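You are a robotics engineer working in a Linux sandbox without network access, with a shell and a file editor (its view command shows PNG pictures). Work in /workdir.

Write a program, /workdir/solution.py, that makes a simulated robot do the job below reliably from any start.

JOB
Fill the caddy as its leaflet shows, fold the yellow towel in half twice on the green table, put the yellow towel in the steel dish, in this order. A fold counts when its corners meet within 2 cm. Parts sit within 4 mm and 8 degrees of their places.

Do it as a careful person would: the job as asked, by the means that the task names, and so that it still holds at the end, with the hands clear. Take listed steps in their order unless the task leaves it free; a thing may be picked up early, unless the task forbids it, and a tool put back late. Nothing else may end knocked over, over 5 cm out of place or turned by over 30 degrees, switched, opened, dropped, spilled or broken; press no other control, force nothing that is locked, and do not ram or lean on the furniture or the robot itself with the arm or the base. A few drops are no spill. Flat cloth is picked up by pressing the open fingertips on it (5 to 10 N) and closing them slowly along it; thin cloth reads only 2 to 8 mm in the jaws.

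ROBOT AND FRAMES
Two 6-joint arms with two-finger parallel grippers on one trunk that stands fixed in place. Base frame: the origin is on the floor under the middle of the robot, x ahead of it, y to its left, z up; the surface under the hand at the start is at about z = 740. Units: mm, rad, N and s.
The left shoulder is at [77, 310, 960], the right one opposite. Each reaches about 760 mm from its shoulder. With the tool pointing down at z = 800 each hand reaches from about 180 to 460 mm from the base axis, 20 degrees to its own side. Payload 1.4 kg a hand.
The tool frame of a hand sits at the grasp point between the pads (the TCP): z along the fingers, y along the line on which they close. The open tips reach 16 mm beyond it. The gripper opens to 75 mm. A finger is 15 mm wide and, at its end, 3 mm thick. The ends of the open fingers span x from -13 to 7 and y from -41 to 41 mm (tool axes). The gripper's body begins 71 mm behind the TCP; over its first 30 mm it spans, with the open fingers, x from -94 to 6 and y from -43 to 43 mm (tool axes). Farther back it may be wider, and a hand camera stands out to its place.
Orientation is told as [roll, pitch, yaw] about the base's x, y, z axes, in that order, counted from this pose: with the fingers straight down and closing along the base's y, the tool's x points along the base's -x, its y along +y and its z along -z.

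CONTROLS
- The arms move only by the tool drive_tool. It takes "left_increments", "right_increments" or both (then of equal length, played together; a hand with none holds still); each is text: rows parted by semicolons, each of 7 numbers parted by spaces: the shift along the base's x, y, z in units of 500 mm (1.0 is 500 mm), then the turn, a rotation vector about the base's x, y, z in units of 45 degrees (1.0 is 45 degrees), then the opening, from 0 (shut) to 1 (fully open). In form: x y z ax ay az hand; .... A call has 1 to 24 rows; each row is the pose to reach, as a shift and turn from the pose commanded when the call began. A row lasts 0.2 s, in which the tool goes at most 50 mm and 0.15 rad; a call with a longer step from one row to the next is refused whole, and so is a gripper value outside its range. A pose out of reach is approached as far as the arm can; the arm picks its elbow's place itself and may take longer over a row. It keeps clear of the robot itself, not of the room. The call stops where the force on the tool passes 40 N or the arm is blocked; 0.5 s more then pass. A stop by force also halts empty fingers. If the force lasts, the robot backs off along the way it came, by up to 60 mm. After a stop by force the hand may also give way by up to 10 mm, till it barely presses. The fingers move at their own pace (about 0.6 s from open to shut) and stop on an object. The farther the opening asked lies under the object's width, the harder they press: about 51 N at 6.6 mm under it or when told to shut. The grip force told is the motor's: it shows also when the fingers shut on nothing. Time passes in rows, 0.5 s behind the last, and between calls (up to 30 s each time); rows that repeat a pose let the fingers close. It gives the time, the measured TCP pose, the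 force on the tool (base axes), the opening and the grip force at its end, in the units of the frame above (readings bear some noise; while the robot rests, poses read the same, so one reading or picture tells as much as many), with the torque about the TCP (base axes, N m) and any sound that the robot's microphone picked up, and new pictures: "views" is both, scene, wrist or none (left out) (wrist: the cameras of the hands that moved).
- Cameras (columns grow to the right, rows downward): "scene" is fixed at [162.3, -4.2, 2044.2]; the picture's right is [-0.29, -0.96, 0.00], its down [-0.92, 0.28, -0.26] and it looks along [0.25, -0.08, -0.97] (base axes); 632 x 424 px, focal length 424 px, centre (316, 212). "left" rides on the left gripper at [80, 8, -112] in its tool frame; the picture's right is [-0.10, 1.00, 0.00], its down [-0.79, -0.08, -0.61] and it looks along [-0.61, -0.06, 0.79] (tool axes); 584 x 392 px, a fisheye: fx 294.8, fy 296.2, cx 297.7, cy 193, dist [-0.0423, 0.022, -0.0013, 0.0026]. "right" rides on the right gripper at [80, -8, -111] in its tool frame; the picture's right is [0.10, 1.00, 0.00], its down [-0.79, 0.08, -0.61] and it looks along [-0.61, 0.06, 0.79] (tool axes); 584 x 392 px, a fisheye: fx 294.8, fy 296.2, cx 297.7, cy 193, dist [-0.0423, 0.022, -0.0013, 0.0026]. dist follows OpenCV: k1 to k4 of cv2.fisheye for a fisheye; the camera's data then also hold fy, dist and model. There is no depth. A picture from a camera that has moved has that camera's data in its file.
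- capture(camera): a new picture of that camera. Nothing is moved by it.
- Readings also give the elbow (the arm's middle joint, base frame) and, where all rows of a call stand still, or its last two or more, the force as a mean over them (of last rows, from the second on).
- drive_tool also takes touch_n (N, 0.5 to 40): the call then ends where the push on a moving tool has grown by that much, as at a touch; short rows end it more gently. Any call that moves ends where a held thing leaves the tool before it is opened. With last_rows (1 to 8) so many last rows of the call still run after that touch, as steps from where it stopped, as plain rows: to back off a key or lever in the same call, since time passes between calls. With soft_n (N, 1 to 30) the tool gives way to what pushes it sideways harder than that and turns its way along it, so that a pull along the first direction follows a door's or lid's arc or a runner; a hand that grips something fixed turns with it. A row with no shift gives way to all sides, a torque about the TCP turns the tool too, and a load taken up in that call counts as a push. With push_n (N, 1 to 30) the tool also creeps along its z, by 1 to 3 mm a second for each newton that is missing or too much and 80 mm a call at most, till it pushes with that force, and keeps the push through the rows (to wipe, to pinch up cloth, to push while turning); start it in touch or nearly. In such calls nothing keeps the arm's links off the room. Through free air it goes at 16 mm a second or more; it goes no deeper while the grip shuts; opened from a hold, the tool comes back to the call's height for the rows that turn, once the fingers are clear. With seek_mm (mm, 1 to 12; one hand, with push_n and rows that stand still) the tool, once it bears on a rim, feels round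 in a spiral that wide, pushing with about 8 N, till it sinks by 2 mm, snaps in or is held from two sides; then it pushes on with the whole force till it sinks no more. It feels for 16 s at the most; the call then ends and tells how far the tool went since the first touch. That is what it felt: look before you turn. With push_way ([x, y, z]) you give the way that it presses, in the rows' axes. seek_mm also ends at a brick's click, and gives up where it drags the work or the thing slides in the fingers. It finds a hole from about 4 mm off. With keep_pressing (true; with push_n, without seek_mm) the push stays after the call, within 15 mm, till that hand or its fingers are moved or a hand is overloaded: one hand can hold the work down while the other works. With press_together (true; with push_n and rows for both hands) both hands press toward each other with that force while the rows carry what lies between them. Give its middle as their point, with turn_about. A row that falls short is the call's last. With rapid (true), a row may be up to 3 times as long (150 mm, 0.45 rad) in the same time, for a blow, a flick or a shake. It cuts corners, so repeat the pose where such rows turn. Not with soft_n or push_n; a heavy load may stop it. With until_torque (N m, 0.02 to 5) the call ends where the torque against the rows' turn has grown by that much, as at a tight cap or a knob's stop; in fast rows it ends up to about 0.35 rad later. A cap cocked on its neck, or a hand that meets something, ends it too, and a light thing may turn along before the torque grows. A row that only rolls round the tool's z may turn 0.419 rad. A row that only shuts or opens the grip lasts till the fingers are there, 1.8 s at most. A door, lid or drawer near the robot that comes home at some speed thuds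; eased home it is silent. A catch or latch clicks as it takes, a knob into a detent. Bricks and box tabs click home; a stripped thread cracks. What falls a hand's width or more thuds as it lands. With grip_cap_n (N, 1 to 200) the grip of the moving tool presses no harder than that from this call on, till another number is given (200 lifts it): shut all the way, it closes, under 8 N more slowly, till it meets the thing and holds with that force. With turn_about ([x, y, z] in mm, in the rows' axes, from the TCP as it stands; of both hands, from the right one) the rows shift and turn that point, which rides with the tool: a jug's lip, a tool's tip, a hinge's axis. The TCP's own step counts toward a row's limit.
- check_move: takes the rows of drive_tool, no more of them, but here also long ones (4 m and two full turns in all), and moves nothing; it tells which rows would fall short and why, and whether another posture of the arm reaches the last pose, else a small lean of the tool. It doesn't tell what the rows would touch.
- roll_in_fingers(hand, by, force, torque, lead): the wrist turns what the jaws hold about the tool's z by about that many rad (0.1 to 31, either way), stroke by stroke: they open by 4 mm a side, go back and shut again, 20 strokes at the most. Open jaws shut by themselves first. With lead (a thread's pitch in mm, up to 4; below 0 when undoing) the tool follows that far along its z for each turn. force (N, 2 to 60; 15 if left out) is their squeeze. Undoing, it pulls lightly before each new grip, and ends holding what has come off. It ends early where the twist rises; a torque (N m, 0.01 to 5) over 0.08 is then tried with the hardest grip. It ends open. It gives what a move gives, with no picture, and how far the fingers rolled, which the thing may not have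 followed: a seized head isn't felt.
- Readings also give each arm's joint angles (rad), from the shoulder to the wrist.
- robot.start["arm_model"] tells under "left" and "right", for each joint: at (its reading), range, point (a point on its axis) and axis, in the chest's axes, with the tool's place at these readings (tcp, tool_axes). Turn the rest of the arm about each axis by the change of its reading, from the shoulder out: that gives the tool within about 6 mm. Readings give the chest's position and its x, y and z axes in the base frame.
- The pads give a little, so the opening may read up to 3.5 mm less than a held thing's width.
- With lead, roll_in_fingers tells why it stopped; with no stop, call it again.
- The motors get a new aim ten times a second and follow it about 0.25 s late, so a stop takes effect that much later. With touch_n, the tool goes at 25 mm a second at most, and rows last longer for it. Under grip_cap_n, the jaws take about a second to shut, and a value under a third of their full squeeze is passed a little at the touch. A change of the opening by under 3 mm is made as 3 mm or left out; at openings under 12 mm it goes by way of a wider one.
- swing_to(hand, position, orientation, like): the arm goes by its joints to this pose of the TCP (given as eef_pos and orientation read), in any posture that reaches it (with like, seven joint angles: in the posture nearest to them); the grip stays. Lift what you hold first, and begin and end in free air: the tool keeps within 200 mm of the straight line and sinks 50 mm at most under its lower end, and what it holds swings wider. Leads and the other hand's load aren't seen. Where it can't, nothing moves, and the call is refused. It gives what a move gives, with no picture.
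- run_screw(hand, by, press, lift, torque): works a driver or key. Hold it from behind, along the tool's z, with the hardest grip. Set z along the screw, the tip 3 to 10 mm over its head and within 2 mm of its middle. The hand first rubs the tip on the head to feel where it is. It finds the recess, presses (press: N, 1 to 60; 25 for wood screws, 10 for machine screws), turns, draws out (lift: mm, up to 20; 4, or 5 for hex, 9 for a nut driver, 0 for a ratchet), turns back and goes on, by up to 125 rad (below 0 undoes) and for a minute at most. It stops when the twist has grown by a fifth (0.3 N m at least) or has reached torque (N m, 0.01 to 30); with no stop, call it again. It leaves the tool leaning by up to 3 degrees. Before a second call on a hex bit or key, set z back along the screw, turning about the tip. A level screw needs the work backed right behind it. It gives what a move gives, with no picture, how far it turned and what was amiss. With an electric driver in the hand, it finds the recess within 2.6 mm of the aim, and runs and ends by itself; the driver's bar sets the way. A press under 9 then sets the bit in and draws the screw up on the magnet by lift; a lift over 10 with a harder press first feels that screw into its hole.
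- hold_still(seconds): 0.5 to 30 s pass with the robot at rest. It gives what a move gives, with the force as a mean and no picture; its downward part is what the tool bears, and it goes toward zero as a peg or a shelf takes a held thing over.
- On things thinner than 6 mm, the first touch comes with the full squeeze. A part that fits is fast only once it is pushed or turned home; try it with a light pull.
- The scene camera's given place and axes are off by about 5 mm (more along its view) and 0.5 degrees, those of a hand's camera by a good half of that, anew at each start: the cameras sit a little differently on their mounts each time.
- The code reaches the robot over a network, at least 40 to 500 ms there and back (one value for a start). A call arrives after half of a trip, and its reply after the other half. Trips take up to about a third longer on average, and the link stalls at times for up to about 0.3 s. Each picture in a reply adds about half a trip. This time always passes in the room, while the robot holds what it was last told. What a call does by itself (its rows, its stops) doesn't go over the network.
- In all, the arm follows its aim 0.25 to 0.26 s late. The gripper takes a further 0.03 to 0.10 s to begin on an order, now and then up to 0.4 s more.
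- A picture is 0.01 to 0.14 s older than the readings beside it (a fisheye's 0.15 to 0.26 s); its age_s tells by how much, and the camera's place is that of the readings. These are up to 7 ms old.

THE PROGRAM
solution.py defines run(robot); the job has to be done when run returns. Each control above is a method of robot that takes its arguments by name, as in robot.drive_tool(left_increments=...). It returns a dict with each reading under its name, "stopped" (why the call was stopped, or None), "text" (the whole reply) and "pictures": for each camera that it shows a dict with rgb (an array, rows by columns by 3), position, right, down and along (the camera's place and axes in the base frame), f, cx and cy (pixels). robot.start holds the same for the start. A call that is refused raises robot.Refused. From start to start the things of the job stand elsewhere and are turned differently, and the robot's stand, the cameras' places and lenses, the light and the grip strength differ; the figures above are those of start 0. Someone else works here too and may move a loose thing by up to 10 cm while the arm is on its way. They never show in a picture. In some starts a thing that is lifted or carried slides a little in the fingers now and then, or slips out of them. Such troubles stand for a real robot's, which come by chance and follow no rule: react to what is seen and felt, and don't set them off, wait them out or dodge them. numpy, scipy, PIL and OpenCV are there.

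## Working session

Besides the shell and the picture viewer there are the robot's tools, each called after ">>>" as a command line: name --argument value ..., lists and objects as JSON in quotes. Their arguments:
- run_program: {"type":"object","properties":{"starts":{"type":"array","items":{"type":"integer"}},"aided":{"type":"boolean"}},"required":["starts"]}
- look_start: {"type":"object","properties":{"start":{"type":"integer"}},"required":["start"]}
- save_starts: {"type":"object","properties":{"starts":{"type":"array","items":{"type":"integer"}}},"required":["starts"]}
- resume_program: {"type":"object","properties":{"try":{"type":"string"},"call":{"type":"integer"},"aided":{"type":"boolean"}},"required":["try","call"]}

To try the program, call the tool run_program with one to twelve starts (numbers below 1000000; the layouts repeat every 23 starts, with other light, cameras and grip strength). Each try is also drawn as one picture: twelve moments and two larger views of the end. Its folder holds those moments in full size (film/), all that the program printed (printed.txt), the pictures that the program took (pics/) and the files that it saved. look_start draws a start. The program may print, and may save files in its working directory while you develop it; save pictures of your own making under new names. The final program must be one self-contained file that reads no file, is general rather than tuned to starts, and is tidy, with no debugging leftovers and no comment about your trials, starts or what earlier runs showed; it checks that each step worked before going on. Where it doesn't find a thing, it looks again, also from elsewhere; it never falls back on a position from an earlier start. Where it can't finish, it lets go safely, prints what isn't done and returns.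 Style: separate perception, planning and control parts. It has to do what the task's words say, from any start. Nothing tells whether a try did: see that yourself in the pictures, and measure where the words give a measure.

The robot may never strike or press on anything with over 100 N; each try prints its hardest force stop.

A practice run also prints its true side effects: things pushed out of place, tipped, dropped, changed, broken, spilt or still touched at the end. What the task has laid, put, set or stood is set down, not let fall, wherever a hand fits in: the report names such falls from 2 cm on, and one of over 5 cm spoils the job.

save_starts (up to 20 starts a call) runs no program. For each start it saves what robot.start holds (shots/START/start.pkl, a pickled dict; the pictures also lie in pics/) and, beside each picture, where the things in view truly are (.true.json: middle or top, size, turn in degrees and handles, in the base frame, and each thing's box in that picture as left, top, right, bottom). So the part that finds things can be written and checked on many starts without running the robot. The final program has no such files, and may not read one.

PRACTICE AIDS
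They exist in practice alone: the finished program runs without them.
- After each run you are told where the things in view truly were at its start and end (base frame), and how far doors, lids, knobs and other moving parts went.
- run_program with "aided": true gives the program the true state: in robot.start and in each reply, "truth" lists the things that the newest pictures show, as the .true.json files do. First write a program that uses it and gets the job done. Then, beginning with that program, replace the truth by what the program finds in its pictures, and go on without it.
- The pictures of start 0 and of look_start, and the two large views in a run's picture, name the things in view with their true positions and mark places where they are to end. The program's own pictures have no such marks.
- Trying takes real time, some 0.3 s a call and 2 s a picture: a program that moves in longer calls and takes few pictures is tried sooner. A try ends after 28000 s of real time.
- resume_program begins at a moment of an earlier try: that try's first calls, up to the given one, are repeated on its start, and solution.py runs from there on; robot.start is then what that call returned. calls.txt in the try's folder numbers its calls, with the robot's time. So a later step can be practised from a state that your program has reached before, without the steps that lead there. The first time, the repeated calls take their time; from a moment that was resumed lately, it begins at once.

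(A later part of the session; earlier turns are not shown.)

```bash
cd /workdir && cat src/d_towel.py src/d_scene.py src/e_space.py
```

```text
from c_things import *  # build: drop

# ======================================================================================
# Perception: the towel
# ======================================================================================
CLOTH_Z = TABLE_Z + 3.0
TOWEL_WIDTH, TOWEL_LENGTH = 278.0, 385.0


def fit_line(points):
    """A point on the best straight line through the points, its direction and their scatter about it."""
    middle = points.mean(axis=0)
    values, vectors = np.linalg.eigh((points - middle).T @ (points - middle) / len(points))
    direction = vectors[:, -1] * (np.sign(vectors[:, -1] @ (points[-1] - points[0])) or 1.0)
    return middle, direction, math.sqrt(max(values[-2], 0.0))


def crossing(first, second):
    """Where two level lines (point, direction) meet."""
    (p, u), (q, v) = first[:2], second[:2]
    return p + u * np.cross(q - p, v)[2] / (np.cross(u, v)[2] + 1e-9)


class Corner:
    """A corner of the outline; `ahead` leaves it anticlockwise along the outline and `behind` clockwise."""

    def __init__(self, point, ahead, behind, flaw, index):
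        self.point, self.ahead, self.behind, self.flaw, self.index = point, ahead, behind, flaw, index
        self.inward = unit(ahead + behind)

    def placed(self, pose):
        return Corner(pose.to_world(self.point), pose.R @ self.ahead, pose.R @ self.behind, self.flaw, self.index)


class Hem:
    """A short side of the towel that lies free between two corners, named as seen from outside the cloth."""

    def __init__(self, left, right):
        self.left, self.right = left, right
        self.along = unit(right.point - left.point)
        self.flaw = left.flaw + right.flaw


class TowelMap:
    """The towel's outline on the table, put together from views."""

    STEP = 2.0

    def __init__(self, middle, half=450.0, cell=2.0, z=CLOTH_Z):
        self.grid, self.z = Grid(np.asarray(middle)[:2] - half, np.asarray(middle)[:2] + half, cell), z
        self.points = self.grid.points(z)
        self.rgb = np.full(self.points.shape, np.nan, np.float32)
        self.quality = np.zeros(self.grid.shape)
        self.bare = np.zeros(self.grid.shape, bool)
        self.mask = self.bare.copy()
        self.outline = np.zeros((0, 3))
        self.eyes = []

    def add(self, view, hidden=None):
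        rgb = view.colours(self.points)
        sight = view.camera.pose.p - self.points
        length = np.linalg.norm(sight, axis=-1)
        quality = np.where(np.isfinite(rgb[..., 0]), (sight[..., 2] / length) ** 3 * 300.0 / (length + 300.0), 0.0)
        if hidden is not None:
            quality[hidden(view.camera.pose.p, self.points)] = 0.0
        better = quality > self.quality
        self.rgb[better], self.quality[better] = rgb[better], quality[better]
        self.bare |= ndimage.binary_erosion(is_table(rgb) & (quality > 0.1))
        self.eyes.append(view.camera.pose.p)
        self._trace()

    def _trace(self):
        mask = ndimage.binary_closing(is_towel(self.rgb) & ~self.bare, iterations=2)
        labels, count = ndimage.label(ndimage.binary_opening(mask))
        sizes = np.bincount(labels.ravel())[1:] * self.grid.cell ** 2
        if count == 0 or sizes.max() < 1500.0:
            self.mask, self.outline = np.zeros_like(mask), np.zeros((0, 3))
            return
        self.mask = ndimage.binary_fill_holes(ndimage.binary_dilation(labels == sizes.argmax() + 1) & mask)
        fine = cv2.resize(cv2.GaussianBlur(self.mask.astype(np.float32), (0, 0), 0.7), None, fx=2, fy=2)
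        contours = cv2.findContours((fine > 0.42).astype(np.uint8), cv2.RETR_EXTERNAL, cv2.CHAIN_APPROX_NONE)[0]
        points = self.grid.place(max(contours, key=len)[:, 0, ::-1] / 2.0 - 0.25, self.z)
        points = ndimage.gaussian_filter1d(points, 1.0, axis=0, mode="wrap")
        points = points[::-1] if np.cross(points, np.roll(points, -1, axis=0))[:, 2].sum() < 0 else points
        run = np.concatenate([[0.0], np.cumsum(np.linalg.norm(np.diff(points, axis=0), axis=1))])
        self.outline = np.stack([np.interp(np.arange(0.0, run[-1], self.STEP), run, axis) for axis in points.T], 1)

    @property
    def area(self):
        return self.mask.sum() * self.grid.cell ** 2

    @property
    def middle(self):
        return self.points[self.mask].mean(axis=0)

    def doubtful(self, least=0.2):
        """Points of the outline next to which the table has not been seen well."""
        near = ndimage.minimum_filter(self.quality, 7)
        return self.outline[self.grid.lookup(near, self.outline) < least]

    def stretch(self, index, first, last):
        """The outline from `first` to `last` mm onward from the point with this index."""
        steps = np.arange(round(first / self.STEP), round(last / self.STEP), 1 if last > first else -1)
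        return self.outline[(index + steps) % len(self.outline)]

    def corners(self):
        """The outline's convex corners, those most like a flat, free corner of the cloth first."""
        if len(self.outline) < 60:
            return []
        ahead, behind = (np.roll(self.outline, k, axis=0) - self.outline for k in (-10, 10))
        angles = np.arctan2(np.cross(ahead, behind)[:, 2], np.sum(ahead * behind, axis=1)) % (2 * math.pi)
        peaks = (angles == ndimage.minimum_filter1d(angles, 17, mode="wrap")) & (angles < 2.5)
        shade = np.nan_to_num(self.rgb[..., 0])
        seen = ndimage.minimum_filter(self.quality, 5) > 0.05
        corners = []
        for index in np.flatnonzero(peaks):
            lines = [fit_line(self.stretch(index, sign * 6.0, sign * 46.0)) for sign in (1.0, -1.0)]
            point, angle = crossing(*lines), math.acos(np.clip(lines[0][1] @ lines[1][1], -1.0, 1.0))
            blunt = np.linalg.norm(self.stretch(index, -10.0, 10.0) - point, axis=1).min()
            point = point if blunt < 8.0 else self.outline[index]
            patch = point + np.array([a * lines[0][1] + b * lines[1][1]
                                      for a in range(7, 46, 4) for b in range(7, 46, 4) if a + b < 62])
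            tones = self.grid.lookup(shade, patch)
            flaw = ((angle - math.pi / 2) / 0.3) ** 2 + (max(blunt - 2.0, 0.0) / 3.0) ** 2
            flaw += (lines[0][2] ** 2 + lines[1][2] ** 2) / 1.2 ** 2 + (tones.std() / (tones.mean() + 1) / 0.1) ** 2
            if self.grid.lookup(seen, self.stretch(index, -20.0, 20.0)).min() > 0.5:
                corners.append(Corner(point, lines[0][1], lines[1][1], math.sqrt(flaw), index))
        return sorted(corners, key=lambda corner: corner.flaw)

    def corner_near(self, point, reach=30.0):
        near = [corner for corner in self.corners() if np.linalg.norm((corner.point - point)[:2]) < reach]
        return near[0] if near else None

    def hems(self, worst=2.0):
        """The stretches of the outline that are short sides of the towel, the flattest first."""
        hems = []
        for left, right in itertools.permutations([corner for corner in self.corners() if corner.flaw < worst], 2):
            hem, span = Hem(left, right), np.linalg.norm(right.point - left.point)
            run = self.STEP * ((right.index - left.index) % len(self.outline))
            if not -55.0 < span - TOWEL_WIDTH < 12.0 or run > 1.08 * span:
                continue
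            edge, inward = self.stretch(left.index, 16.0, run - 16.0), np.cross(UP, hem.along)
            border = np.concatenate([edge + depth * inward for depth in (8.0, 14.0, 20.0, 26.0)])
            shades = self.grid.lookup(np.nan_to_num(self.rgb[..., 0]), border)
            even = np.abs((edge - left.point) @ inward).max() < 20.0
            if even and shades.std() < 0.08 * shades.mean() and min(left.ahead @ hem.along, -right.behind @ hem.along) > 0.92:
                hems.append(hem)
        return sorted(hems, key=lambda hem: hem.flaw)


class Heap(Thing):
    """The towel as something to keep clear of: a mound over its outline."""

    def __init__(self, towel):
        self.grid, self.middle = towel.grid, towel.middle
        self.gaps = towel.grid.cell * (ndimage.distance_transform_edt(~towel.mask)
                                       - ndimage.distance_transform_edt(towel.mask))

    def distance(self, points):
        gaps, heights = self.grid.lookup(self.gaps, points, 200.0), np.asarray(points)[..., 2] - TABLE_Z
        return np.maximum(np.maximum(gaps + 8.0, heights - 55.0), 0.7 * (gaps + heights))

    def hides(self, eye, points):
        rays = line_of_sight(eye, points)[0]
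        return np.any([self.distance(points - back * rays) < -3.0 for back in (10.0, 25.0, 40.0)], axis=0)
from d_towel import *  # build: drop

# ======================================================================================
# Perception: the scene as a whole
# ======================================================================================
# The plate that carries the arms reaches out over the table.
PLATE = Block.box(Pose((0.0, 0.0, 841.0), np.eye(3)), (168.0, 500.0, 16.0))
HOLE_DEPTH = 17.0
# Where each part belongs, in the leaflet's order: its hole, and its foot's height above that hole's floor.
SEATS = {"bowl": ("bowl", 0.0), "soap": ("bowl", 4.0), "lid": ("bowl", 36.0), "wax": ("wax", 0.0),
         "oil": ("oil", 0.0), "talc": ("talc", 0.0), "flask": ("flask", 0.0), "brush": ("brush", 0.0)}


def seat_in_caddy(name):
    hole, rise = SEATS[name]
    return Pose((*CADDY_HOLES[hole][:2], rise - HOLE_DEPTH), np.eye(3))


class Scene:
    """Where the things are, kept up to date from the views."""

    def __init__(self, calibration):
        self.calibration = calibration
        self.things = {}
        self.seated = {}
        self.lost = set()

    @property
    def empty_holes(self):
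        return [name for name in CADDY_HOLES if name not in self.seated]

    def seat(self, name):
        return self.calibration.caddy @ seat_in_caddy(name)

    def hidden(self, *but, held=()):
        return hidden_by([thing for name, thing in self.things.items() if name not in but] + [PLATE, *held])

    def follow_caddy(self):
        caddy = self.calibration.caddy
        half_height = (CADDY_TOP - TABLE_Z) / 2
        self.things["caddy"] = Block.box(caddy.shifted(-half_height * UP), (*CADDY_HALF, half_height))
        for name, place in self.seated.items():
            self.things[name] = Solid(SHAPES[name], caddy @ place)

    def align(self, view, held=()):
        """Place the view exactly, by the caddy and the table's edges. Tells whether the caddy was where it is thought to be."""
        found = self.calibration.absorb(view, self.empty_holes, self.hidden("caddy", held=held))
        if self.calibration.has_caddy:
            self.follow_caddy()
        return found

    def find_caddy(self, views, held=()):
        """Search the views for the caddy (near its last place, if it had one), and confirm it by its edges."""
        calibration = self.calibration
        known, last = calibration.has_caddy, calibration.state[calibration.CADDY].copy()
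        grid = Grid(last[:2] - 250.0, last[:2] + 250.0, 3.0) if known else Grid((50.0, -750.0), (800.0, 750.0), 4.0)
        yaws = last[2] + np.arange(-0.9, 0.91, 0.075) if known else np.arange(0.0, 2 * math.pi, 0.1)
        for view in views:
            score, place = search_caddy(view, grid, yaws, self.empty_holes)
            if score > 0.3:
                calibration.set_caddy(place)
                self.follow_caddy()
                if self.align(view, held):
                    return True
        calibration.set_caddy(last)
        calibration.has_caddy = known
        self.follow_caddy()
        return False

    def free_feet(self, views, middle=None, reach=None):
        """Places on the table that the views show as not bare and that no large thing takes up."""
        points = table_grid(self.calibration, 5.0).points(TABLE_Z).reshape(-1, 3)
        keep = top_view(views, points, "table") < 0.62
        keep &= np.any([np.isfinite(view.colours(points)[:, 0]) for view in views], axis=0)
        for name in {"caddy", "dish", "leaflet"} & set(self.things):
            keep &= self.things[name].distance(points + 5.0 * UP) > 3.0
        return points[keep if middle is None else keep & (np.linalg.norm(points - middle, axis=1) < reach)]

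    def find_part(self, name, views, feet):
        """Search these places for a loose part; tells whether it was found."""
        for _ in range(3):
            score, foot = search_part(views, SHAPES[name], feet) if len(feet) else (0.0, None)
            if score < 0.3:
                break
            near = sorted(views, key=lambda view: -part_evidence(view, SHAPES[name], foot[None])[1][0])[:3]
            part, share = fit_part(near, Solid.standing(SHAPES[name], foot), on_level(4.0), self.hidden(name, "towel"))
            if share > 0.45:
                self.things[name] = part
                self.lost.discard(name)
                return True
            feet = feet[np.linalg.norm(feet - foot, axis=1) > 15.0]
        self.lost.add(name)
        return False

    def take_in(self, views, in_hand=()):
        """Find everything anew in views of the whole table."""
        self.things = {}
        for view in views:
            self.calibration.place(view)
        if not self.find_caddy(views):
            self.things = {}
            return
        for view in views:
            self.align(view)
        if not self.calibration.has_table:
            self.calibration.set_table(search_table(views))
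            for view in views + views:
                self.align(view)
        for name, search in (("dish", search_dish), ("leaflet", search_leaflet)):
            thing = search(views, self.calibration)
            self.things.update({name: thing} if thing else {})
        feet = self.free_feet(views)
        for name in SEATS:
            if name not in self.seated and name not in in_hand:
                self.find_part(name, views, feet)
        towel = TowelMap(self.calibration.table.p, TABLE_HALF[1], 4.0)
        for view in views:
            towel.add(view)
        if towel.area:
            self.things["towel"] = Heap(towel)

    def check_parts(self, view, held=()):
        """See whether the loose parts that the view should show are still there, and follow those that are not."""
        for name in [name for name in SEATS if name in self.things and name not in self.seated]:
            part = self.things[name]
            axis = part.pose.to_world(np.outer((0.1, 0.5, 0.9), part.shape.height * UP))
            agreement, weight = part_evidence(view, part.shape, part.pose.p[None])
            if weight[0] < 0.45 or self.hidden(name, held=held)(view.camera.pose.p, axis).any():
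                continue
            fitted, share = fit_part([view], part, on_level(3.0), self.hidden(name, held=held))
            if share > 0.45:
                self.things[name] = fitted
            elif agreement[0] < 0.25:
                self.find_part(name, [view], self.free_feet([view], part.pose.p, 130.0))

    def shows_soap_in_bowl(self, view):
        """Whether the bowl stands in its hole and is pink where the seated soap has its top."""
        seat = self.seat("soap")
        top = seat.to_world(Curve.circle((0.0, 0.0, SHAPES["soap"].height), 10.0, 24).points)
        pink = likeness(view.colours(top), COLOUR_NAMES.index("pink"))
        bowl = fit_part([view], self.things["bowl"], on_level(1.0, 1.0, 0.02), hidden_by([PLATE]), (4.0, 2.5, 2.0))
        note('soap', np.sum(pink > 0.1), np.isfinite(pink).sum(), np.nanmedian(pink), bowl[1])
        return np.sum(pink > 0.05) >= max(8, 0.7 * np.isfinite(pink).sum()) and bowl[1] > 0.3
from d_scene import *  # build: drop

# ======================================================================================
# Planning: free space, routes and viewpoints
# ======================================================================================
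FULL_OPENING = 75.0
TIP_REACH = 19.0
ROW_STEP, ROW_TURN = 45.0, 0.13


def other(side):
    return SIDES[1 - SIDES.index(side)]


def straight(start, end, step=ROW_STEP, turn=ROW_TURN):
    """Poses along a straight line, at most `step` mm and `turn` rad apart."""
    twist = start.twist_to(end)
    count = max(1, math.ceil(max(np.linalg.norm(twist[:3]) / step, np.linalg.norm(twist[3:]) / turn) - 1e-6))
    return [start.nudged(twist * (k + 1) / count) for k in range(count)]


@functools.lru_cache(maxsize=None)
def hand_balls(side, opening):
    """The hand as balls (x, y, z, radius) in its tool frame."""
    balls = []
    for sign in (1.0, -1.0):
        for z in (TIP_REACH - 2, 8.0, 0.0, -8.0, -16.0, -24.0, -32.0, -42.0, -54.0):
            thick, far = finger_thickness(z), finger_far_edge(z)
            for share in np.linspace(0.0, 1.0, 2 + int((6.0 - far) / 12)):
                x = 5.0 + share * (far - 4.0)
                balls.append((x, sign * (opening / 2 + 1.0 + thick * (1.0 - 0.6 * share) - 2.0), z, 2.0))
                balls.append((x, sign * (opening / 2 + 2.0), z, 2.0))
    balls += [(x, y, -72.0, 13.0) for x in np.linspace(-88, -5, 6) for y in np.linspace(-38, 38, 6)]
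    balls += [(-44.0, 0.0, z, 33.0) for z in (-105.0, -135.0, -165.0)]
    across = 8.0 if side == "left" else -8.0
    balls += [(x, across, -122.0, 7.0) for x in np.linspace(-5, 65, 6)] + [(88.0, across, -121.0, 22.0)]
    return np.array(balls)


def tip_pose(point, axes):
    """The hand with these axes whose fingertips reach down to `point`."""
    tips = axes @ np.array([0.0, 0.0, TIP_REACH])
    lowest = tips[2] - 6.5 * abs(axes[2, 0])
    return Pose(np.asarray(point, float) - (tips[0], tips[1], lowest), axes)


class Space:
    """What the arms must keep clear of, and ways for them that do."""

    def __init__(self, scene):
        self.scene, self.calibration = scene, scene.calibration
        self.kinematics = {side: errors.kinematics for side, errors in self.calibration.errors.items()}
        post = Shape((0, 0), (68, 0, "black"), (68, 300, "black"), (0, 300, "black"))
        self.body = [PLATE, Block.box(Pose((-60.0, 0.0, 1300.0), np.eye(3)), (60.0, 60.0, 600.0))]
        self.body += [Solid.standing(post, self.kinematics[side].base) for side in SIDES]
        self.arms = {}

    def reaches(self, side, pose, least=0.04):
        kinematics = self.kinematics[side]
        margin = kinematics.margin(pose)
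        if margin < least - 0.1 or margin > least + 0.25:
            return margin > least
        return kinematics.margin(self.calibration.reading_for(side, pose)) > least

    def balls(self, side, pose, opening, load=None):
        """The hand, what it holds (balls in the tool frame), the wrist and the forearm as balls."""
        hand = hand_balls(side, round(opening))
        hand = hand if load is None else np.vstack([hand, load])
        kinematics = self.kinematics[side]
        joints = kinematics.chain(kinematics.inverse(pose)[0])[1]
        links = [joints[3] + share * (joints[2] - joints[3]) for share in np.linspace(0.0, 0.8, 5)]
        links += [joints[4], (joints[3] + joints[4]) / 2]
        return np.vstack([np.column_stack([pose.to_world(hand[:, :3]), hand[:, 3]]),
                          np.column_stack([links, np.full(len(links), 38.0)])])

    def note_arm(self, side, pose, opening):
        self.arms[side] = self.balls(side, pose, opening)

    @staticmethod
    def gap(first, second):
        """The least distance between two sets of balls."""
        return float(np.min(distance.cdist(first[:, :3], second[:, :3]) - first[:, 3:] - second[:, 3]))

    def clearance(self, side, pose, opening, load=None, ignore=()):
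        """The least distance from the arm to the things, the robot's body and (unless ignored) the other arm."""
        balls = self.balls(side, pose, opening, load)
        gaps = [min(thing.gap(balls) for thing in self.body)]
        if gaps[0] < 35.0:
            as_read = self.balls(side, self.calibration.reading_for(side, pose), opening)
            gaps.append(min(thing.gap(as_read) for thing in self.body) - 6.0)
        gaps += [thing.gap(balls) for name, thing in self.scene.things.items() if name not in ignore]
        bulky = balls[balls[:, 3] > 5.0]
        gaps.append(np.min(bulky[:, 2] - bulky[:, 3]) - TABLE_Z)
        if other(side) in self.arms and "arm" not in ignore:
            gaps.append(self.gap(balls, self.arms[other(side)]) - 10.0)
        return float(min(gaps))

    def lifted(self, side, pose, z):
        """The pose at another height, drawn back toward the shoulder as far as reach demands."""
        back = -heading(self.kinematics[side].azimuth(pose.p))
        for retreat in np.arange(0.0, 200.0, 12.0):
            trial = Pose(at_height(pose.p + retreat * back, z), pose.R)
            if self.reaches(side, trial):
                return trial
        return None

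    def sweep(self, side, start, end):
        """Poses on the way that the joints take from one pose to another, with the height kept even."""
        kinematics = self.kinematics[side]
        first, last = kinematics.inverse(start)[0], kinematics.inverse(end)[0]
        count = max(len(straight(start, end)), math.ceil(np.abs(last - first)[0] * 550 / ROW_STEP),
                    math.ceil(np.abs(last - first)[3:].max() / ROW_TURN * 0.8))
        poses = []
        for share in np.arange(1, count) / count:
            pose = kinematics.forward(first + share * (last - first))
            level = Pose(at_height(pose.p, start.p[2] + share * (end.p[2] - start.p[2])), pose.R)
            poses.append(level if kinematics.margin(level) > 0.12 else pose)
        return poses + [end]

    def route(self, side, start, goal, opening, load=None, ignore=(), margin=18.0):
        """True poses that lead from start to goal, as low as the things between them allow; None if none do."""
        ends = [self.clearance(side, pose, opening, load, ignore) for pose in (start, goal)]
        best = (-np.inf, None)
        low, high = sorted((start.p[2], goal.p[2]))
        for z in [None] + [z for z in np.arange(low + 30.0, max(high, 1000.0) + 31.0, 35.0)]:
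            first, last = (pose if z is None or pose.p[2] >= z else self.lifted(side, pose, z)
                           for pose in (start, goal))
            if first is None or last is None:
                continue
            way = (straight(start, first) if first is not start else []) + self.sweep(side, first, last)
            way += straight(last, goal) if last is not goal else []
            slack = np.inf
            for before, after in zip([start] + way, way):
                for pose in (before.toward(after, 0.5), after):
                    need = min(margin, *(end - 1.0 + 0.15 * np.linalg.norm((pose.p - place.p)[:2])
                                         for end, place in zip(ends, (start, goal))))
                    slack = min(slack, self.clearance(side, pose, opening, load, ignore) - need)
                if slack < best[0]:
                    break
            if slack > best[0] and all(self.reaches(side, pose, 0.0) for pose in way):
                best = (slack, way)
            if best[0] >= 0.0:
                break
        return best[1] if best[0] > -0.5 * margin else None

    def viewpoint(self, side, points, heights, near=None, avoid=(), turns=(0.0, 0.5, -0.5, 1.1, -1.1, 1.6, -1.6)):
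        """The hand pose whose camera shows most of the points, seen steeply; None if there is none."""
        mount, kinematics = self.calibration.mounts[side], self.kinematics[side]
        middle = points.mean(axis=0)
        azimuth = kinematics.azimuth(middle)
        trials = []
        for turn, tilt, height, aim in itertools.product(turns, (-0.15, 0.0, 0.2, 0.4, 0.6, 0.8), heights,
                                                         (0.15, 0.3, 0.45)):
            axes = rot_z(azimuth) @ rot((0.0, -tilt, 0.0)) @ rot_z(turn) @ FINGERS_DOWN
            sight = axes @ np.array([-math.sin(aim), 0.0, math.cos(aim)])
            eye = middle + sight * height / sight[2]
            pose = Pose(eye - axes @ mount.p, axes)
            if sight[2] > -0.4 or kinematics.margin(pose) < 0.0:
                continue
            local = (points - eye) @ axes
            ahead, across = np.arctan2(-local[:, 0], local[:, 2]), np.arctan2(local[:, 1], local[:, 2])
            shown = (ahead > 0.05) & (ahead < 0.52) & (np.abs(across) < 0.8)
            steep = (eye - points)[:, 2] / np.linalg.norm(eye - points, axis=1)
            score = np.mean(shown * steep) - 0.02 * abs(turn) - 0.05 * abs(aim - 0.3)
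            score -= 0.0 if near is None else 1e-4 * np.linalg.norm(pose.p - near.p)
            score -= sum(0.5 for seen in avoid if np.linalg.norm(seen - eye) < 70.0)
            trials.append((score, pose))
        for score, pose in sorted(trials, key=lambda trial: -trial[0]):
            if self.reaches(side, pose) and self.clearance(side, pose, FULL_OPENING) > 25.0:
                return pose
        return None
```

```bash
cd /workdir && cat src/h_caddy.py src/x1.py src/x2.py src/dev.py solution.py
```

```text
from g_moves import *  # build: drop

# ======================================================================================
# Control: filling the caddy
# ======================================================================================
HOVER = 12.0


def rocked(hand, pivot, heights, angles):
    """Poses that lift the hand by these heights while it rocks round a point by these angles.

    The rocking keeps every joint sliding, so that friction does not hold the hand off its line.
    """
    about = Pose(pivot, np.eye(3))
    return [Pose(pivot + height * UP, rot(angle * heading(1.3 * k))) @ about.inverse() @ hand
            for k, (height, angle) in enumerate(zip(heights, angles))]


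class CaddyWork:
    """Puts the parts into the caddy one by one, watching each from the pick to its seat."""

    def __init__(self, operator):
        self.operator, self.rig, self.scene, self.space = operator, operator.rig, operator.scene, operator.space
        self.planner = TransferPlanner(self.space)

    def foot(self, side):
        return (self.rig.hand(side) @ self.operator.loads[side].grip).p

    def holds(self, side, name):
        return abs(self.rig.arms[side].width - grip_width(name) + 2.0) < (9.0 if name == "brush" else 5.0)

    def locate(self, name, surveys):
        """Look for a part that is not where it was: round its last place first, then all over the table."""
        scene, last = self.scene, self.scene.things.get(name)
        if last is not None:
            points = last.pose.p + Grid((-90.0, -90.0), (90.0, 90.0), 90.0).points(0.0).reshape(-1, 3)
            views = []
            for side in sorted(SIDES, key=lambda side: np.linalg.norm(self.rig.kinematics[side].base - last.pose.p)):
                try:
                    self.operator.park(other(side))
                    views.append(self.operator.view(side, points, (260.0, 330.0)))
                except Trouble:
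                    continue
                if scene.find_part(name, views, scene.free_feet(views, last.pose.p, 170.0)):
                    return
        for _ in range(surveys):
            self.operator.survey()
            if name not in scene.lost:
                return

    def pick(self, side, name, stop):
        rig, scene, planned = self.rig, self.scene, self.scene.things[name]
        self.operator.park(other(side))
        self.operator.go(side, stop.above, stop.opening)
        view = self.operator.look(side)
        part, share = fit_part([view], scene.things[name], on_level(4.0, 1.0, 0.005), scene.hidden(name, "towel"))
        note('sight', name, share, part.pose.p, planned.pose.p, view.shows_caddy)
        if share < 0.4:
            scene.lost.add(name)
            raise Trouble(f"the {name} is not where it was")
        scene.things[name] = part
        above, goal = (view.slack @ pose.shifted(part.pose.p - planned.pose.p) for pose in (stop.above, stop.pose))
        if np.linalg.norm(part.pose.p - planned.pose.p) > 8.0 or scene.lost or self.space.clearance(
                side, view.slack.inverse() @ goal, stop.opening, ignore=(name, "towel", "bowl", "arm")) < 0.5:
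            raise Trouble(f"things have been moved near the {name}")
        if np.linalg.norm((above.p - rig.hand(side).p)[:2]) > 3.0:
            rig.move(side, above)
        steps = straight(above, goal, 14.0)
        rig.play(side, steps[:-1] + rocked(goal, goal.p, np.linspace(4.0, 0.0, 7), np.linspace(0.03, 0.0, 7)))
        miss = goal.twist_to(rig.hand(side))[:3]
        if np.linalg.norm(miss) > 5.0:
            scene.lost.add(name)
            raise Trouble(f"the fingers have not got round the {name}")
        rig.drive({}, {side: [grip_width(name) + 3.0, grip_width(name) - 3.0, 0.0, 0.0]})
        note('gripped', name, rig.arms[side].width, miss)
        if not self.holds(side, name):
            rig.grip({side: stop.opening}, 2)
            scene.lost.add(name)
            raise Trouble(f"the fingers have missed the {name}")
        grip = rig.hand(side).inverse() @ view.slack @ scene.things.pop(name).pose
        self.operator.loads[side] = Load(name, grip.shifted((0.0, -grip.to_world(GRIPS[name][1] * UP)[1], 0.0)))
        self.measure_grip(side, self.operator.look(side), 0.3)

    def measure_grip(self, side, view, slide=0.6):
        """Measure how the part sits in the fingers, in which it may have slid."""
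        load = self.operator.loads[side]
        part = load.solid(view.tool)
        lever = np.eye(6)
        lever[:3, 3:] = -skew(part.pose.p - view.tool.to_world((0.0, 0.0, 8.0)))
        axes = np.kron(np.eye(2), np.column_stack([np.cross(view.tool.R[:, 1], UP), view.tool.R[:, 1], UP]))
        fits = []
        for scale, handicap in ((1.0, 0.0), (3.0, 0.06), (8.0, 0.1)):
            spread = np.diag(np.square([1.2 * scale, 0.8, slide * scale, 0.008, 0.018 * scale, 1e-4]))
            fitted, share = fit_part([view], part, lever @ axes @ spread @ axes.T @ lever.T, hidden_by([]),
                                     (3.0 * scale, 1.5 * scale + 2.0, 3.0, 2.0))
            note('  grip', scale, share, axes.T @ part.pose.twist_to(fitted.pose) * [1, 1, 1, 57, 57, 57], view.shows_caddy)
            fits.append((share - handicap, fitted))
            if share > 0.8 and scale == 1.0:
                break
        share, fitted = max(fits, key=lambda fit: fit[0])
        if share > 0.3:
            load.grip = view.tool.inverse() @ fitted.pose

    def upright(self, side, foot):
        """The hand's pose, turned as it is now, that holds its part upright with the foot at this point."""
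        grip = self.operator.loads[side].grip
        part = self.rig.hand(side) @ grip
        return Pose(foot, rot(np.cross(part.R[:, 2], UP)) @ part.R) @ grip.inverse()

    def check_load(self, side):
        """Make sure that the part is still in the fingers."""
        load = self.operator.loads[side]
        if not self.holds(side, load.name):
            self.scene.things[load.name] = Solid.standing(load.shape, self.foot(side))
            self.scene.lost.add(load.name)
            self.operator.loads[side] = None
            raise Trouble(f"the {load.name} has slipped out of the fingers")

    def enter(self, side, name, mouth, depth, offset):
        """Lower the part by sight through the mouth of its seat and `depth` farther; tells whether it went in."""
        rig = self.rig
        view = self.operator.look(side, expect_caddy=True)
        self.check_load(side)
        self.measure_grip(side, view)
        middle = view.slack.to_world(at_height(self.scene.seat(name).p, mouth)) + offset
        note('hover', name, self.foot(side) - middle, view.shows_caddy)
        if view.shows_caddy is False:
            self.scene.lost.add("caddy")
        if view.shows_caddy is False or np.linalg.norm((self.foot(side) - middle)[:2]) > 14.0:
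            raise Trouble(f"the {name} is not over its seat")
        goal = self.upright(side, middle)
        heights = [HOVER - 2.0, 7.0, *np.linspace(5.0, -3.0, 14), -4.5, -6.0, -min(depth, 7.0) - 1.0]
        rig.play(side, rocked(goal, middle, heights, [0.02, *np.linspace(0.045, 0.0, 16), 0.0, 0.0]))
        self.scene.calibration.loosen_caddy(1.0)
        sunk = middle[2] - self.foot(side)[2]
        note('enter', name, self.foot(side) - middle, rig.arms[side].force)
        if depth > 7.0 and sunk > 3.0:
            heights = np.linspace(-8.0, -depth - (name != "soap"), 4 + int(depth / 8))
            rig.play(side, rocked(goal, middle, [*heights, heights[-1]], np.linspace(0.02, 0.0, len(heights) + 1)))
            sunk = middle[2] - self.foot(side)[2]
            note('down', name, self.foot(side) - middle, rig.arms[side].force)
        if sunk > depth - (2.5 if depth < 7.0 else 5.0):
            return True
        rig.play(side, rocked(goal, middle, np.linspace(-sunk, HOVER, 7), np.linspace(0.02, 0.0, 7)))
        return False

    def release(self, side, stop, place):
        """Open the fingers with the arm at ease, go up, and see that the part is at its place."""
        rig, scene, name = self.rig, self.scene, self.operator.loads[side].name
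        hand = rig.hand(side)
        rig.play(side, [hand] * 3, [stop.opening])
        if stop.shortfall:
            # The soap has left the fingers; narrowed, they cannot take the bowl along from within.
            rig.grip({side: stop.opening - 12.0}, 2)
        self.operator.loads[side] = None
        scene.things[name] = Solid(SHAPES[name], place)
        above = hand.shifted(stop.above.p - stop.pose.p)
        rig.play(side, straight(hand, above, 12.0) + [above])
        return self.operator.look(side)

    def check_seat(self, name, view):
        """Whether the view shows the part in its seat; if not, the scene takes it as loose."""
        scene, seated = self.scene, Solid(SHAPES[name], self.scene.seat(name))
        if name == "soap" and scene.shows_soap_in_bowl(view):
            return True
        hidden = scene.hidden(name, "towel", *(("bowl",) if name == "lid" else ()))
        tight = fit_part([view], seated, on_level(1.0, 1.0, 0.02), hidden, (4.0, 2.5, 2.0))
        loose = fit_part([view], seated, on_level(5.0, 8.0, 0.1), hidden, (16.0, 8.0, 4.0, 2.5, 2.0))
        part, share = loose if loose[1] > tight[1] + 0.15 else tight
        middles = [solid.pose.to_world(solid.shape.height / 2 * UP) for solid in (part, seated)]
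        note('seated', name, tight[1], loose[1], middles[0] - middles[1], tilt_of(part.pose) * 57, view.shows_caddy)
        if share > 0.35 and np.linalg.norm(middles[0] - middles[1]) < 3.5 and tilt_of(part.pose) < 0.1:
            return True
        del scene.seated[name]
        scene.things[name] = part
        if share <= 0.35:
            scene.lost.add(name)
        return False

    def put(self, side, name):
        scene, load = self.scene, self.operator.loads[side]
        stop = self.planner.place(side, name, load.grip)
        if stop is None:
            self.set_down(side, name)
            raise Trouble(f"the {name} has to be taken anew")
        seat = scene.seat(name).p[2] + stop.shortfall
        mouth = CADDY_TOP if SEATS[name][0] == name else scene.seat("bowl").p[2] + SHAPES["bowl"].height
        lift = 25.0 if self.foot(side)[2] < CADDY_TOP + 5.0 else 0.0
        note('place', name, stop.shortfall, stop.opening, stop.merit)
        try:
            self.operator.go(side, stop.pose.shifted((mouth + HOVER - seat) * UP), lift=lift)
        finally:
            self.check_load(side)
        offsets = [np.zeros(3)] * 2 + [1.8 * heading(k * math.pi / 2) for k in (0, 2, 1, 3)]
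        if not any(self.enter(side, name, mouth, mouth - seat, offset) for offset in offsets):
            self.set_down(side, name)
            raise Trouble(f"the {name} does not go into its seat")
        scene.seated[name] = seat_in_caddy(name)
        if not self.check_seat(name, self.release(side, stop, scene.seat(name))):
            raise Trouble(f"the {name} does not sit in its seat")

    def set_down(self, side, name):
        """Stand the part on a free spot of the table."""
        load = self.operator.loads[side]
        stop = self.planner.set_down(side, name, load.grip)
        if stop is None:
            raise Trouble(f"there is no place for the {name}")
        self.operator.go(side, stop.pose.shifted(HOVER * UP), lift=20.0 if self.foot(side)[2] < CADDY_TOP else 0.0)
        self.check_load(side)
        view = self.operator.look(side)
        self.measure_grip(side, view)
        spot = view.slack.to_world((stop.pose @ load.grip).p)
        spot[2] = view.slack.to_world(at_height(spot, TABLE_Z))[2]
        goal = self.upright(side, spot)
        self.rig.play(side, rocked(goal, spot, np.linspace(HOVER - 3.0, -2.0, 8), np.linspace(0.02, 0.0, 8)))
        self.release(side, stop, Pose(at_height(self.foot(side), TABLE_Z), np.eye(3)))

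    def pull_caddy(self, side, hand, shift):
        """Take the empty caddy by the wall at its end and slide it along the table."""
        rig, calibration = self.rig, self.scene.calibration
        planned = calibration.caddy
        self.operator.park(other(side))
        self.operator.go(side, hand.shifted(30.0 * UP), 42.0)
        view = self.operator.look(side, expect_caddy=True)
        hand = view.slack @ calibration.caddy @ planned.inverse() @ hand
        if np.linalg.norm((hand.p - rig.hand(side).p)[:2]) > 12.0:
            raise Trouble("the caddy has been moved")
        rig.play(side, rocked(hand, hand.p, np.linspace(26.0, 0.0, 9), np.linspace(0.03, 0.0, 9)))
        rig.grip({side: 0.0}, 4)
        start = rig.hand(side).p
        note('pull', shift, rig.arms[side].width, hand.twist_to(rig.hand(side))[:3])
        if 14.0 < rig.arms[side].width < 27.0:
            rig.move(side, hand.shifted(shift + 1.5 * UP), step=6.0, rest=2)
            calibration.state[calibration.CADDY][:2] += (rig.hand(side).p - start)[:2]
        calibration.loosen_caddy(6.0)
        rig.play(side, [rig.hand(side)] * 3, [42.0])
        self.operator.rise(side, 50.0)
        self.operator.look(side, expect_caddy=True)
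        note('pulled', calibration.state[calibration.CADDY])

    def make_room(self):
        """Slide the caddy out from under the robot's plate, if its holes lie too near that."""
        for _ in range(3):
            pull = self.planner.caddy_pull()
            if pull is None:
                return
            try:
                self.pull_caddy(*pull)
            except Trouble as trouble:
                print(f"Trying again: {trouble}.")

    def push_caddy(self, side, first, last):
        """Slide the filled caddy along the table with the open fingers, and find it at its new place."""
        rig, calibration = self.rig, self.scene.calibration
        planned = calibration.caddy
        self.operator.park(other(side))
        self.operator.go(side, first.shifted(50.0 * UP), FULL_OPENING, ignore=("towel",))
        view = self.operator.look(side, expect_caddy=True)
        note('push', side, first.p, last.p, view.shows_caddy, calibration.caddy.p - planned.p)
        if np.linalg.norm(calibration.caddy.p - planned.p) > 8.0:
            raise Trouble("the caddy has been moved")
        rig.move(side, first, step=15.0)
        way = unit(last.p - first.p)
        rig.move(side, first.shifted(16.0 * way), step=6.0, rest=0)
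        rig.move(side, last, step=11.0)
        rig.settle({side: last}, 4.0, 2)
        hand = rig.hand(side)
        moved = hand @ first.shifted(12.0 * way).inverse() @ planned
        calibration.state[calibration.CADDY] = (*moved.p[:2], bearing(moved.R[:, 0]))
        calibration.loosen_caddy(8.0)
        self.scene.follow_caddy()
        back = hand.shifted(-14.0 * way)
        rig.move(side, back, back.shifted(50.0 * UP), step=12.0)
        self.scene.lost.add("caddy")
        self.find_lost()
        note('pushed', moved.p, calibration.state[calibration.CADDY])

    def slide_to(self, y):
        """Slide the filled caddy sideways till its middle is at this y; tells whether it got there."""
        for _ in range(5):
            if abs(self.scene.calibration.caddy.p[1] - y) < 15.0:
                return True
            push = self.planner.caddy_push(y)
            if push is None:
                break
            try:
                self.push_caddy(*push)
            except Trouble as trouble:
                print(f"Trying again: {trouble}.")
        return False

    def find_lost(self, wanted=None):
        """Look for the things that have gone from their places, and for the wanted part hardest."""
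        if "caddy" in self.scene.lost:
            self.scene.lost.discard("caddy")
            side = next((side for side in SIDES if self.operator.loads[side]), "left")
            points = self.scene.calibration.caddy.to_world([(x, y, 0.0) for x in (-130, 0, 130) for y in (-80, 80)])
            self.operator.park(other(side))
            self.operator.view(side, points, (300.0, 350.0), expect_caddy=True)
        if any(self.operator.loads.values()):
            return
        if wanted is not None and wanted not in self.scene.things:
            self.scene.lost.add(wanted)
        for name in sorted(self.scene.lost):
            if name in self.scene.lost:
                self.locate(name, 2 if name == wanted else 1)
        missing, self.scene.lost = self.scene.lost, set()
        if wanted in missing:
            raise Trouble(f"the {wanted} cannot be found")

    def install(self, name):
        """Bring the part into its seat; tells whether that worked."""
        failed = []
        for _ in range(7):
            side = next((side for side in SIDES if self.operator.loads[side]), None)
            try:
                self.find_lost(name)
                if side is None:
                    transfer = self.planner.transfer(name, failed)
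                    if transfer is None:
                        self.scene.lost.add(name)
                        raise Trouble(f"no hand can take the {name}")
                    side = transfer.side
                    note('==', name, side, round(math.degrees(math.acos(-transfer.pick.pose.R[2, 2]))), self.rig.reply['t'])
                    self.pick(side, name, transfer.pick)
                self.put(side, name)
                return True
            except Trouble as trouble:
                note('TROUBLE', trouble)
                print(f"Trying again: {trouble}.")
                if side is not None:
                    failed.append(side)
                    self.operator.rise(side, 40.0)
        return False

    def fill(self):
        self.make_room()
        return all(self.install(name) for name in SEATS)
"""dev-only: aided experiment helpers (2)"""
from h_caddy import *
import dev, pickle, time, os, types
np.set_printoptions(precision=1,suppress=True,linewidth=170)
def ticket(path='/workdir/w/ticket'):
    k=0
    while True:
        try: os.close(os.open(f'{path}_{k}',os.O_CREAT|os.O_EXCL)); return k
        except FileExistsError: k+=1
def fresh(robot,run,call):
    """an Operator for a resumed try without a pickled state"""
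    L=dev.load(f'/workdir/runs/{run}/log.pkl'); robot=dev.Recorder(robot); robot.n=call
    op=Operator(types.SimpleNamespace(start=L[0][3])); rig=op.rig; rig.robot=robot
    for n,name,kw,r in L[1:call+1]:
        if name!='drive_tool': continue
        rig.take(r)
        for s in SIDES:
            if f'{s}_increments' in kw:
                row=np.array(kw[f'{s}_increments'].split(';')[-1].split(),float); a=rig.arms[s]
                a.aim=a.read if (r['stopped'] or 'out of reach' in r['text']) else a.aim.nudged(np.r_[row[:3]*500,row[3:6]*math.pi/4]); a.opening=row[6]*75
    for l in L[:call+1]:
        for t in l[3].get('truth',[]) or []: robot.truth[t['name']]=dict(t,call=l[0])
    return op
def save(op,tag,*more):
    r=op.rig.robot; op.rig.robot=None; pickle.dump((op,r.n,r.truth,*more),open(f'state_{tag}.pkl','wb')); op.rig.robot=r; note('saved',tag)
def resume(robot,path):
    op,n,truth,*more=pickle.load(open(path,'rb')); r=op.rig.robot=dev.Recorder(robot); r.truth.update({**truth,**r.truth}); r.n=n; return (op,*more)
def tow(op,tag=''):
    r=op.rig.robot; t=r.truth['yellow towel']; c=np.array(t['own_corners'])
    note(tag,'corners',c.astype(int).tolist(),'open',t['lies_open'],'top',t['top_z'],'' if t['call']==r.n else 'OLD',{k:v for k,v in t.items() if k not in('name','centre','corners','top_z','own_corners','lies_open','box','call')} or ''); return c
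def reach(op,side,p,yaw=None,tilt=0.0,rise=0,lean=False):
    az=op.space.kinematics[side].azimuth(p); yaw=az if yaw is None else yaw
    for t in np.arange(tilt,1.3,0.05):
        R=rot(-t*heading(az+math.pi/2))@hand_axes(yaw) if lean else hand_axes(yaw,t*np.sign(math.cos(yaw-az)))
        P=tip_pose(p,R)
        if op.space.reaches(side,P) and op.space.reaches(side,P.shifted((0,0,rise))): return P
def pinch(op,poses,opening=40,force=6,rows=6,lift=25,shot=()):
    rig=op.rig
    for k,P in poses.items(): op.go(k,P.shifted((0,0,45)),opening,ignore=('towel',))
    rig.follow({k:[P.shifted((0,0,8))] for k,P in poses.items()},step=25); rig.settle({k:P.shifted((0,0,8)) for k,P in poses.items()},1.0,2)
    up={k:rig.arms[k].aim for k in poses}; f0={k:rig.arms[k].force for k in poses}
    rig.nudge({k:np.array([0,0,-8,0,0,0])+rig.arms[k].give(P,-force*UP,P.to_world((0,0,16))) for k,P in poses.items()},step=10,rest=2)
    for k,P in poses.items(): note(k,'press dev',P.twist_to(rig.hand(k))[:3],'f',rig.arms[k].force-f0[k],'tilt',round(math.degrees(math.acos(min(1,-P.R[2,2])))))
    for k in shot: rig.picture(k)
    if not rig.grip({k:0 for k in poses},rows): note('cut',rig.reply['stopped'][:70]); rig.grip({k:0 for k in poses},2)
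    rig.drive({k:straight(rig.arms[k].aim,up[k].shifted((0,0,lift-8)),12,.1)+[up[k].shifted((0,0,lift-8))] for k in poses})
    for k in poses: note(k,'width',rig.arms[k].width)
    for k in shot: rig.picture(k)
    return {k:rig.arms[k].width>1.0 for k in poses}
def release(op,sides,opening=40,lift=60):
    op.rig.grip({k:opening for k in sides},3); op.rig.follow({k:[op.space.lifted(k,op.rig.hand(k),op.rig.hand(k).p[2]+lift)] for k in sides},step=25)
"""dev-only: towel experiments"""
from i_towel import *
from x1 import ticket,save,resume,tow
import dev,pickle,os
def top(op,M,tag):
    c=np.array(op.rig.robot.truth['yellow towel']['own_corners']); n=op.rig.robot.n
    im=np.nan_to_num(M.rgb).clip(0,255).astype(np.uint8)[::-1,::-1,::-1].copy(); px=lambda q:(int(M.grid.shape[1]-1-M.grid.cells(q)[1]),int(M.grid.shape[0]-1-M.grid.cells(q)[0]))
    for i,q in enumerate(c): cv2.circle(im,px(q),1,(0,0,255),-1); cv2.putText(im,str(i),(px(q)[0]+(-12,4,4,-12)[i],px(q)[1]+(12,-3,12,-3)[i]),0,.35,(0,0,255),1)
    for q in M.corners()[:5]: cv2.putText(im,'%.1f'%q.flaw,(px(q.point-30*q.inward)[0]-10,px(q.point-30*q.inward)[1]+4),0,.4,(255,255,255),1)
    o=px(M.middle); o=np.clip(o,150,M.grid.shape[0]-150); cv2.imwrite(f'top_{n:03d}_{tag}.png',im[o[1]-150:o[1]+150,o[0]-150:o[0]+150]); pickle.dump((M.grid,M.rgb,M.quality,M.bare,c),open(f'map_{n:03d}.pkl','wb'))
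class Dev(TowelWork):
    def log(s,tag,shoot=True):
        if shoot:
            for k in SIDES: s.rig.picture(k)
        c=tow(s.operator,tag); note('   hands',*[s.rig.hand(k).to_world(19*UP) for k in SIDES],'e10',c[1]-c[0],'e23',c[2]-c[3]); return c
    def log_map(s,M,tag,*more):
        c=tow(s.operator,tag); top(s.operator,M,tag); note('  ',*more,'maxgap',distance.pdist(c[:,:2]).max().round(),'e10',c[1]-c[0],'e23',c[2]-c[3],'e03',c[0]-c[3])
    def rect(s,tag,size=110):
        s.operator.park('left'); mid=at_height(s.rig.robot.truth['yellow towel']['centre'],743); M=s.map_towel(mid,size,cell=1.5)
        (cx,cy),(a,b),ang=cv2.minAreaRect(M.outline[:,:2].astype(np.float32)); ang=math.radians(ang)
        while ang>math.pi/4: ang-=math.pi/2; a,b=b,a
        while ang<-math.pi/4: ang+=math.pi/2; a,b=b,a
        F=Pose((cx,cy,CLOTH_Z),rot_z(ang)); s.log_map(M,tag,F.p,round(a),round(b),round(ang*57)); return F,a,b
    def grab(s,p,yaw,opening,force,tilt=0):
        P=s.planner.hand_at('right',p,yaw,45.,least_tilt=tilt); s.operator.go('right',P.shifted(40*UP),opening,ignore=('towel',)); w=s.pinch('right',P,opening,force); s.holds['right']=Hold(P,opening); return P,w
    def watch(s,p):
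        P=s.planner.hand_at('left',at_height(p,860),-math.pi/2+.3,lean=True); 
        if P is None: return
        try: s.operator.go('left',Pose(P.p,hand_axes(-math.pi/2+.3,.75)),75.)
        except Trouble as e: note('nowatch',e)
    def shot(s,tag): s.rig.picture('left'); s.rig.picture('right'); c=tow(s.operator,tag); note('   tips',s.rig.hand('right').to_world(19*UP),s.rig.arms['right'].width)
    def fold2(s,V):
        rig=s.rig; F,a,b=s.rect('f1'); save(s.operator,'f1'); yaw=bearing(F.R[:,0]); m=-a/2+90; W=lambda y,h:F.to_world((m,y,h)); s.watch(F.to_world((0,b/2+190,0)))
        H=lambda y,h,lean=0,tilt=0,yw=0:tip_pose(W(y,h),hand_axes(yaw+yw,tilt,lean))
        def R(y,h,yw=0): return s.planner.hand_at('right',W(y,h),yaw+yw,lean=True)
        if V==1:
            op=52; y0=b/2-op/2-4; P,w=s.grab(W(y0,2),yaw,op,9); y1=-b/2+op+4; t=tilt_of(P)
            rig.move('right',H(y0-20,45,.1,t),H(y0-60,80,.3,t),H(0,88,.5,t),step=18); s.shot('mid')
            rig.move('right',H(y1+35,60,.7,t),H(y1,20,.75,t),step=15); s.shot('low'); rig.grip({'right':26},3); s.shot('open')
            rig.move('right',H(y1-60,22,.75,t),H(y1-80,70,.75,t),step=12)
        if V==2:
            op=52; y0=b/2-14; P,w=s.grab(W(y0,2),yaw+math.pi/2,op,9); q=math.pi/2; y1=-b/2+14
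            rig.move('right',H(y0-25,50,0,tilt_of(P),q),H(y0-70,95,0,.4,q),H(0,110,0,.6,q),step=18); s.shot('mid')
            rig.move('right',H(y1+50,75,0,.72,q),H(y1+8,22,0,.72,q),step=15); s.shot('low'); rig.grip({'right':60},6); s.shot('open')
            rig.move('right',H(y1-30,30,0,.72,q),H(y1-50,70,0,.72,q),step=12)
        if V==3:
            op=56; y0=-b/2+op/2+4; P,w=s.grab(W(y0,2),yaw,op,9); drop=278-op-4
            rig.move('right',R(y0+10,100),R(y0-40,drop+15),step=25,rest=3); s.shot('hang')
            rig.move('right',R(y0-20,drop-20),R(y0+40,drop-75),R(y0+105,drop-135),step=18); s.shot('apex')
            rig.move('right',R(y0+80,60),R(y0+50,40),step=15); s.shot('low'); c=np.array(rig.robot.truth['yellow towel']['own_corners']); e=F.to_local(c[0])[1]+op/2+4
            s.leave({'right':s.planner.hand_at('right',W(e,10),yaw,45.)},4)
        if V==4:
            op=60; P,w=s.grab(W(0,2),yaw,op,9)
            rig.move('right',R(0,80),R(0,135),step=15,rest=3); s.shot('hang'); t=tilt_of(P)
            rig.move('right',H(20,105,-.2,t),H(70,55,-.5,t),H(105,20,-.75,t),step=15); s.shot('low'); rig.grip({'right':28},3); s.shot('open')
            rig.move('right',H(150,25,-.75,t),H(160,70,-.75,t),step=12)
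        s.holds={}; s.shot('done')
    def carry(s,V):
        rig=s.rig; F,a,b=s.rect('f2',80); save(s.operator,'f2'); yaw=bearing(F.R[:,0])+(V%2)*math.pi/2; s.watch(F.to_world((0,b/2+230,0)))
        P,w=s.grab(F.to_world((-20,0,10)),yaw,70,12); rig.move('right',s.planner.hand_at('right',F.to_world((-20,0,160)),yaw,lean=True),step=15,rest=3); s.shot('lift')
        d=s.scene.things['dish'].pose.p; rig.move('right',s.planner.hand_at('right',at_height(d,903),yaw,lean=True),step=25,rest=2)
        rig.move('right',s.planner.hand_at('right',at_height(d,790),yaw,45.),step=15); s.leave({'right':s.planner.hand_at('right',at_height(d,760),yaw,45.)},6); s.rect('dish',80)
def main(robot,mode,V):
    robot=dev.Recorder(robot); op=Operator(robot); op.survey(); work=CaddyWork(op); note('lost',op.scene.lost,'mode',mode,'V',V)
    ok=work.fill(); print('filled',ok,robot.n,mode,V)
    if not ok: return
    T=Dev(op); T.MODE=mode; site,y=T.planner.site(); home=op.calibration.caddy.p[1]
    if y>home: print('slid',work.slide_to(y))
    save(op,'caddy')
    try:
        for k in range(2):
            if T.first_fold(site,T.free_hem(site)): break
        else: return print('no fold')
        T.fold2(V); T.carry(V)
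    except Trouble as e: print('TROUBLE',e,robot.n); note('TROUBLE',e)
"""Development-only helpers (recording)."""
import pickle, cv2, numpy as np, time
class Recorder:
    def __init__(self, robot):
        self._r = robot; self.Refused = robot.Refused; self.start = robot.start; self.n = 0
        self.f = open('log.pkl', 'wb'); self._save('start', {}, robot.start); self.last = robot.start; self.truth = {}
        self._truth(robot.start); REC[0] = self
    def _truth(self, r):
        t = r.get('truth')
        if t:
            for th in (t['things'] if isinstance(t, dict) else t):
                self.truth[th['name']] = dict(th, call=self.n)
    def _save(self, name, kw, r):
        r = dict(r); r['pictures'] = {c: dict(p, rgb=cv2.imencode('.png', p['rgb'])[1]) for c, p in r.get('pictures', {}).items()}
        pickle.dump((self.n, name, kw, r), self.f); self.f.flush()
    def __getattr__(self, name):
        fn = getattr(self._r, name)
        def call(**kw):
            self.n += 1
            r = fn(**kw); self._save(name, kw, r); self._truth(r); self.last = r
            return r
        return call
def load(path, decode=True):
    out = []
    with open(path, 'rb') as f:
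        while True:
            try: n, name, kw, r = pickle.load(f)
            except (EOFError, pickle.UnpicklingError): break
            if decode:
                for p in r['pictures'].values(): p['rgb'] = cv2.imdecode(p['rgb'], 1)
            out.append((n, name, kw, r))
    return out
REC=[None]
def note(*a):
    np.set_printoptions(precision=1,suppress=True,linewidth=170)
    with open('dbg.txt','a') as f: print(REC[0].n if REC[0] else '',*[round(float(x),2) if isinstance(x,(float,np.floating)) else x for x in a],file=f)
import sys; sys.path.insert(0,'/workdir/src')
from x2 import *
def run(robot):
    k=ticket(); main(robot,'AB'[k//4%2 if k<8 else k%2],k%4+1)
```

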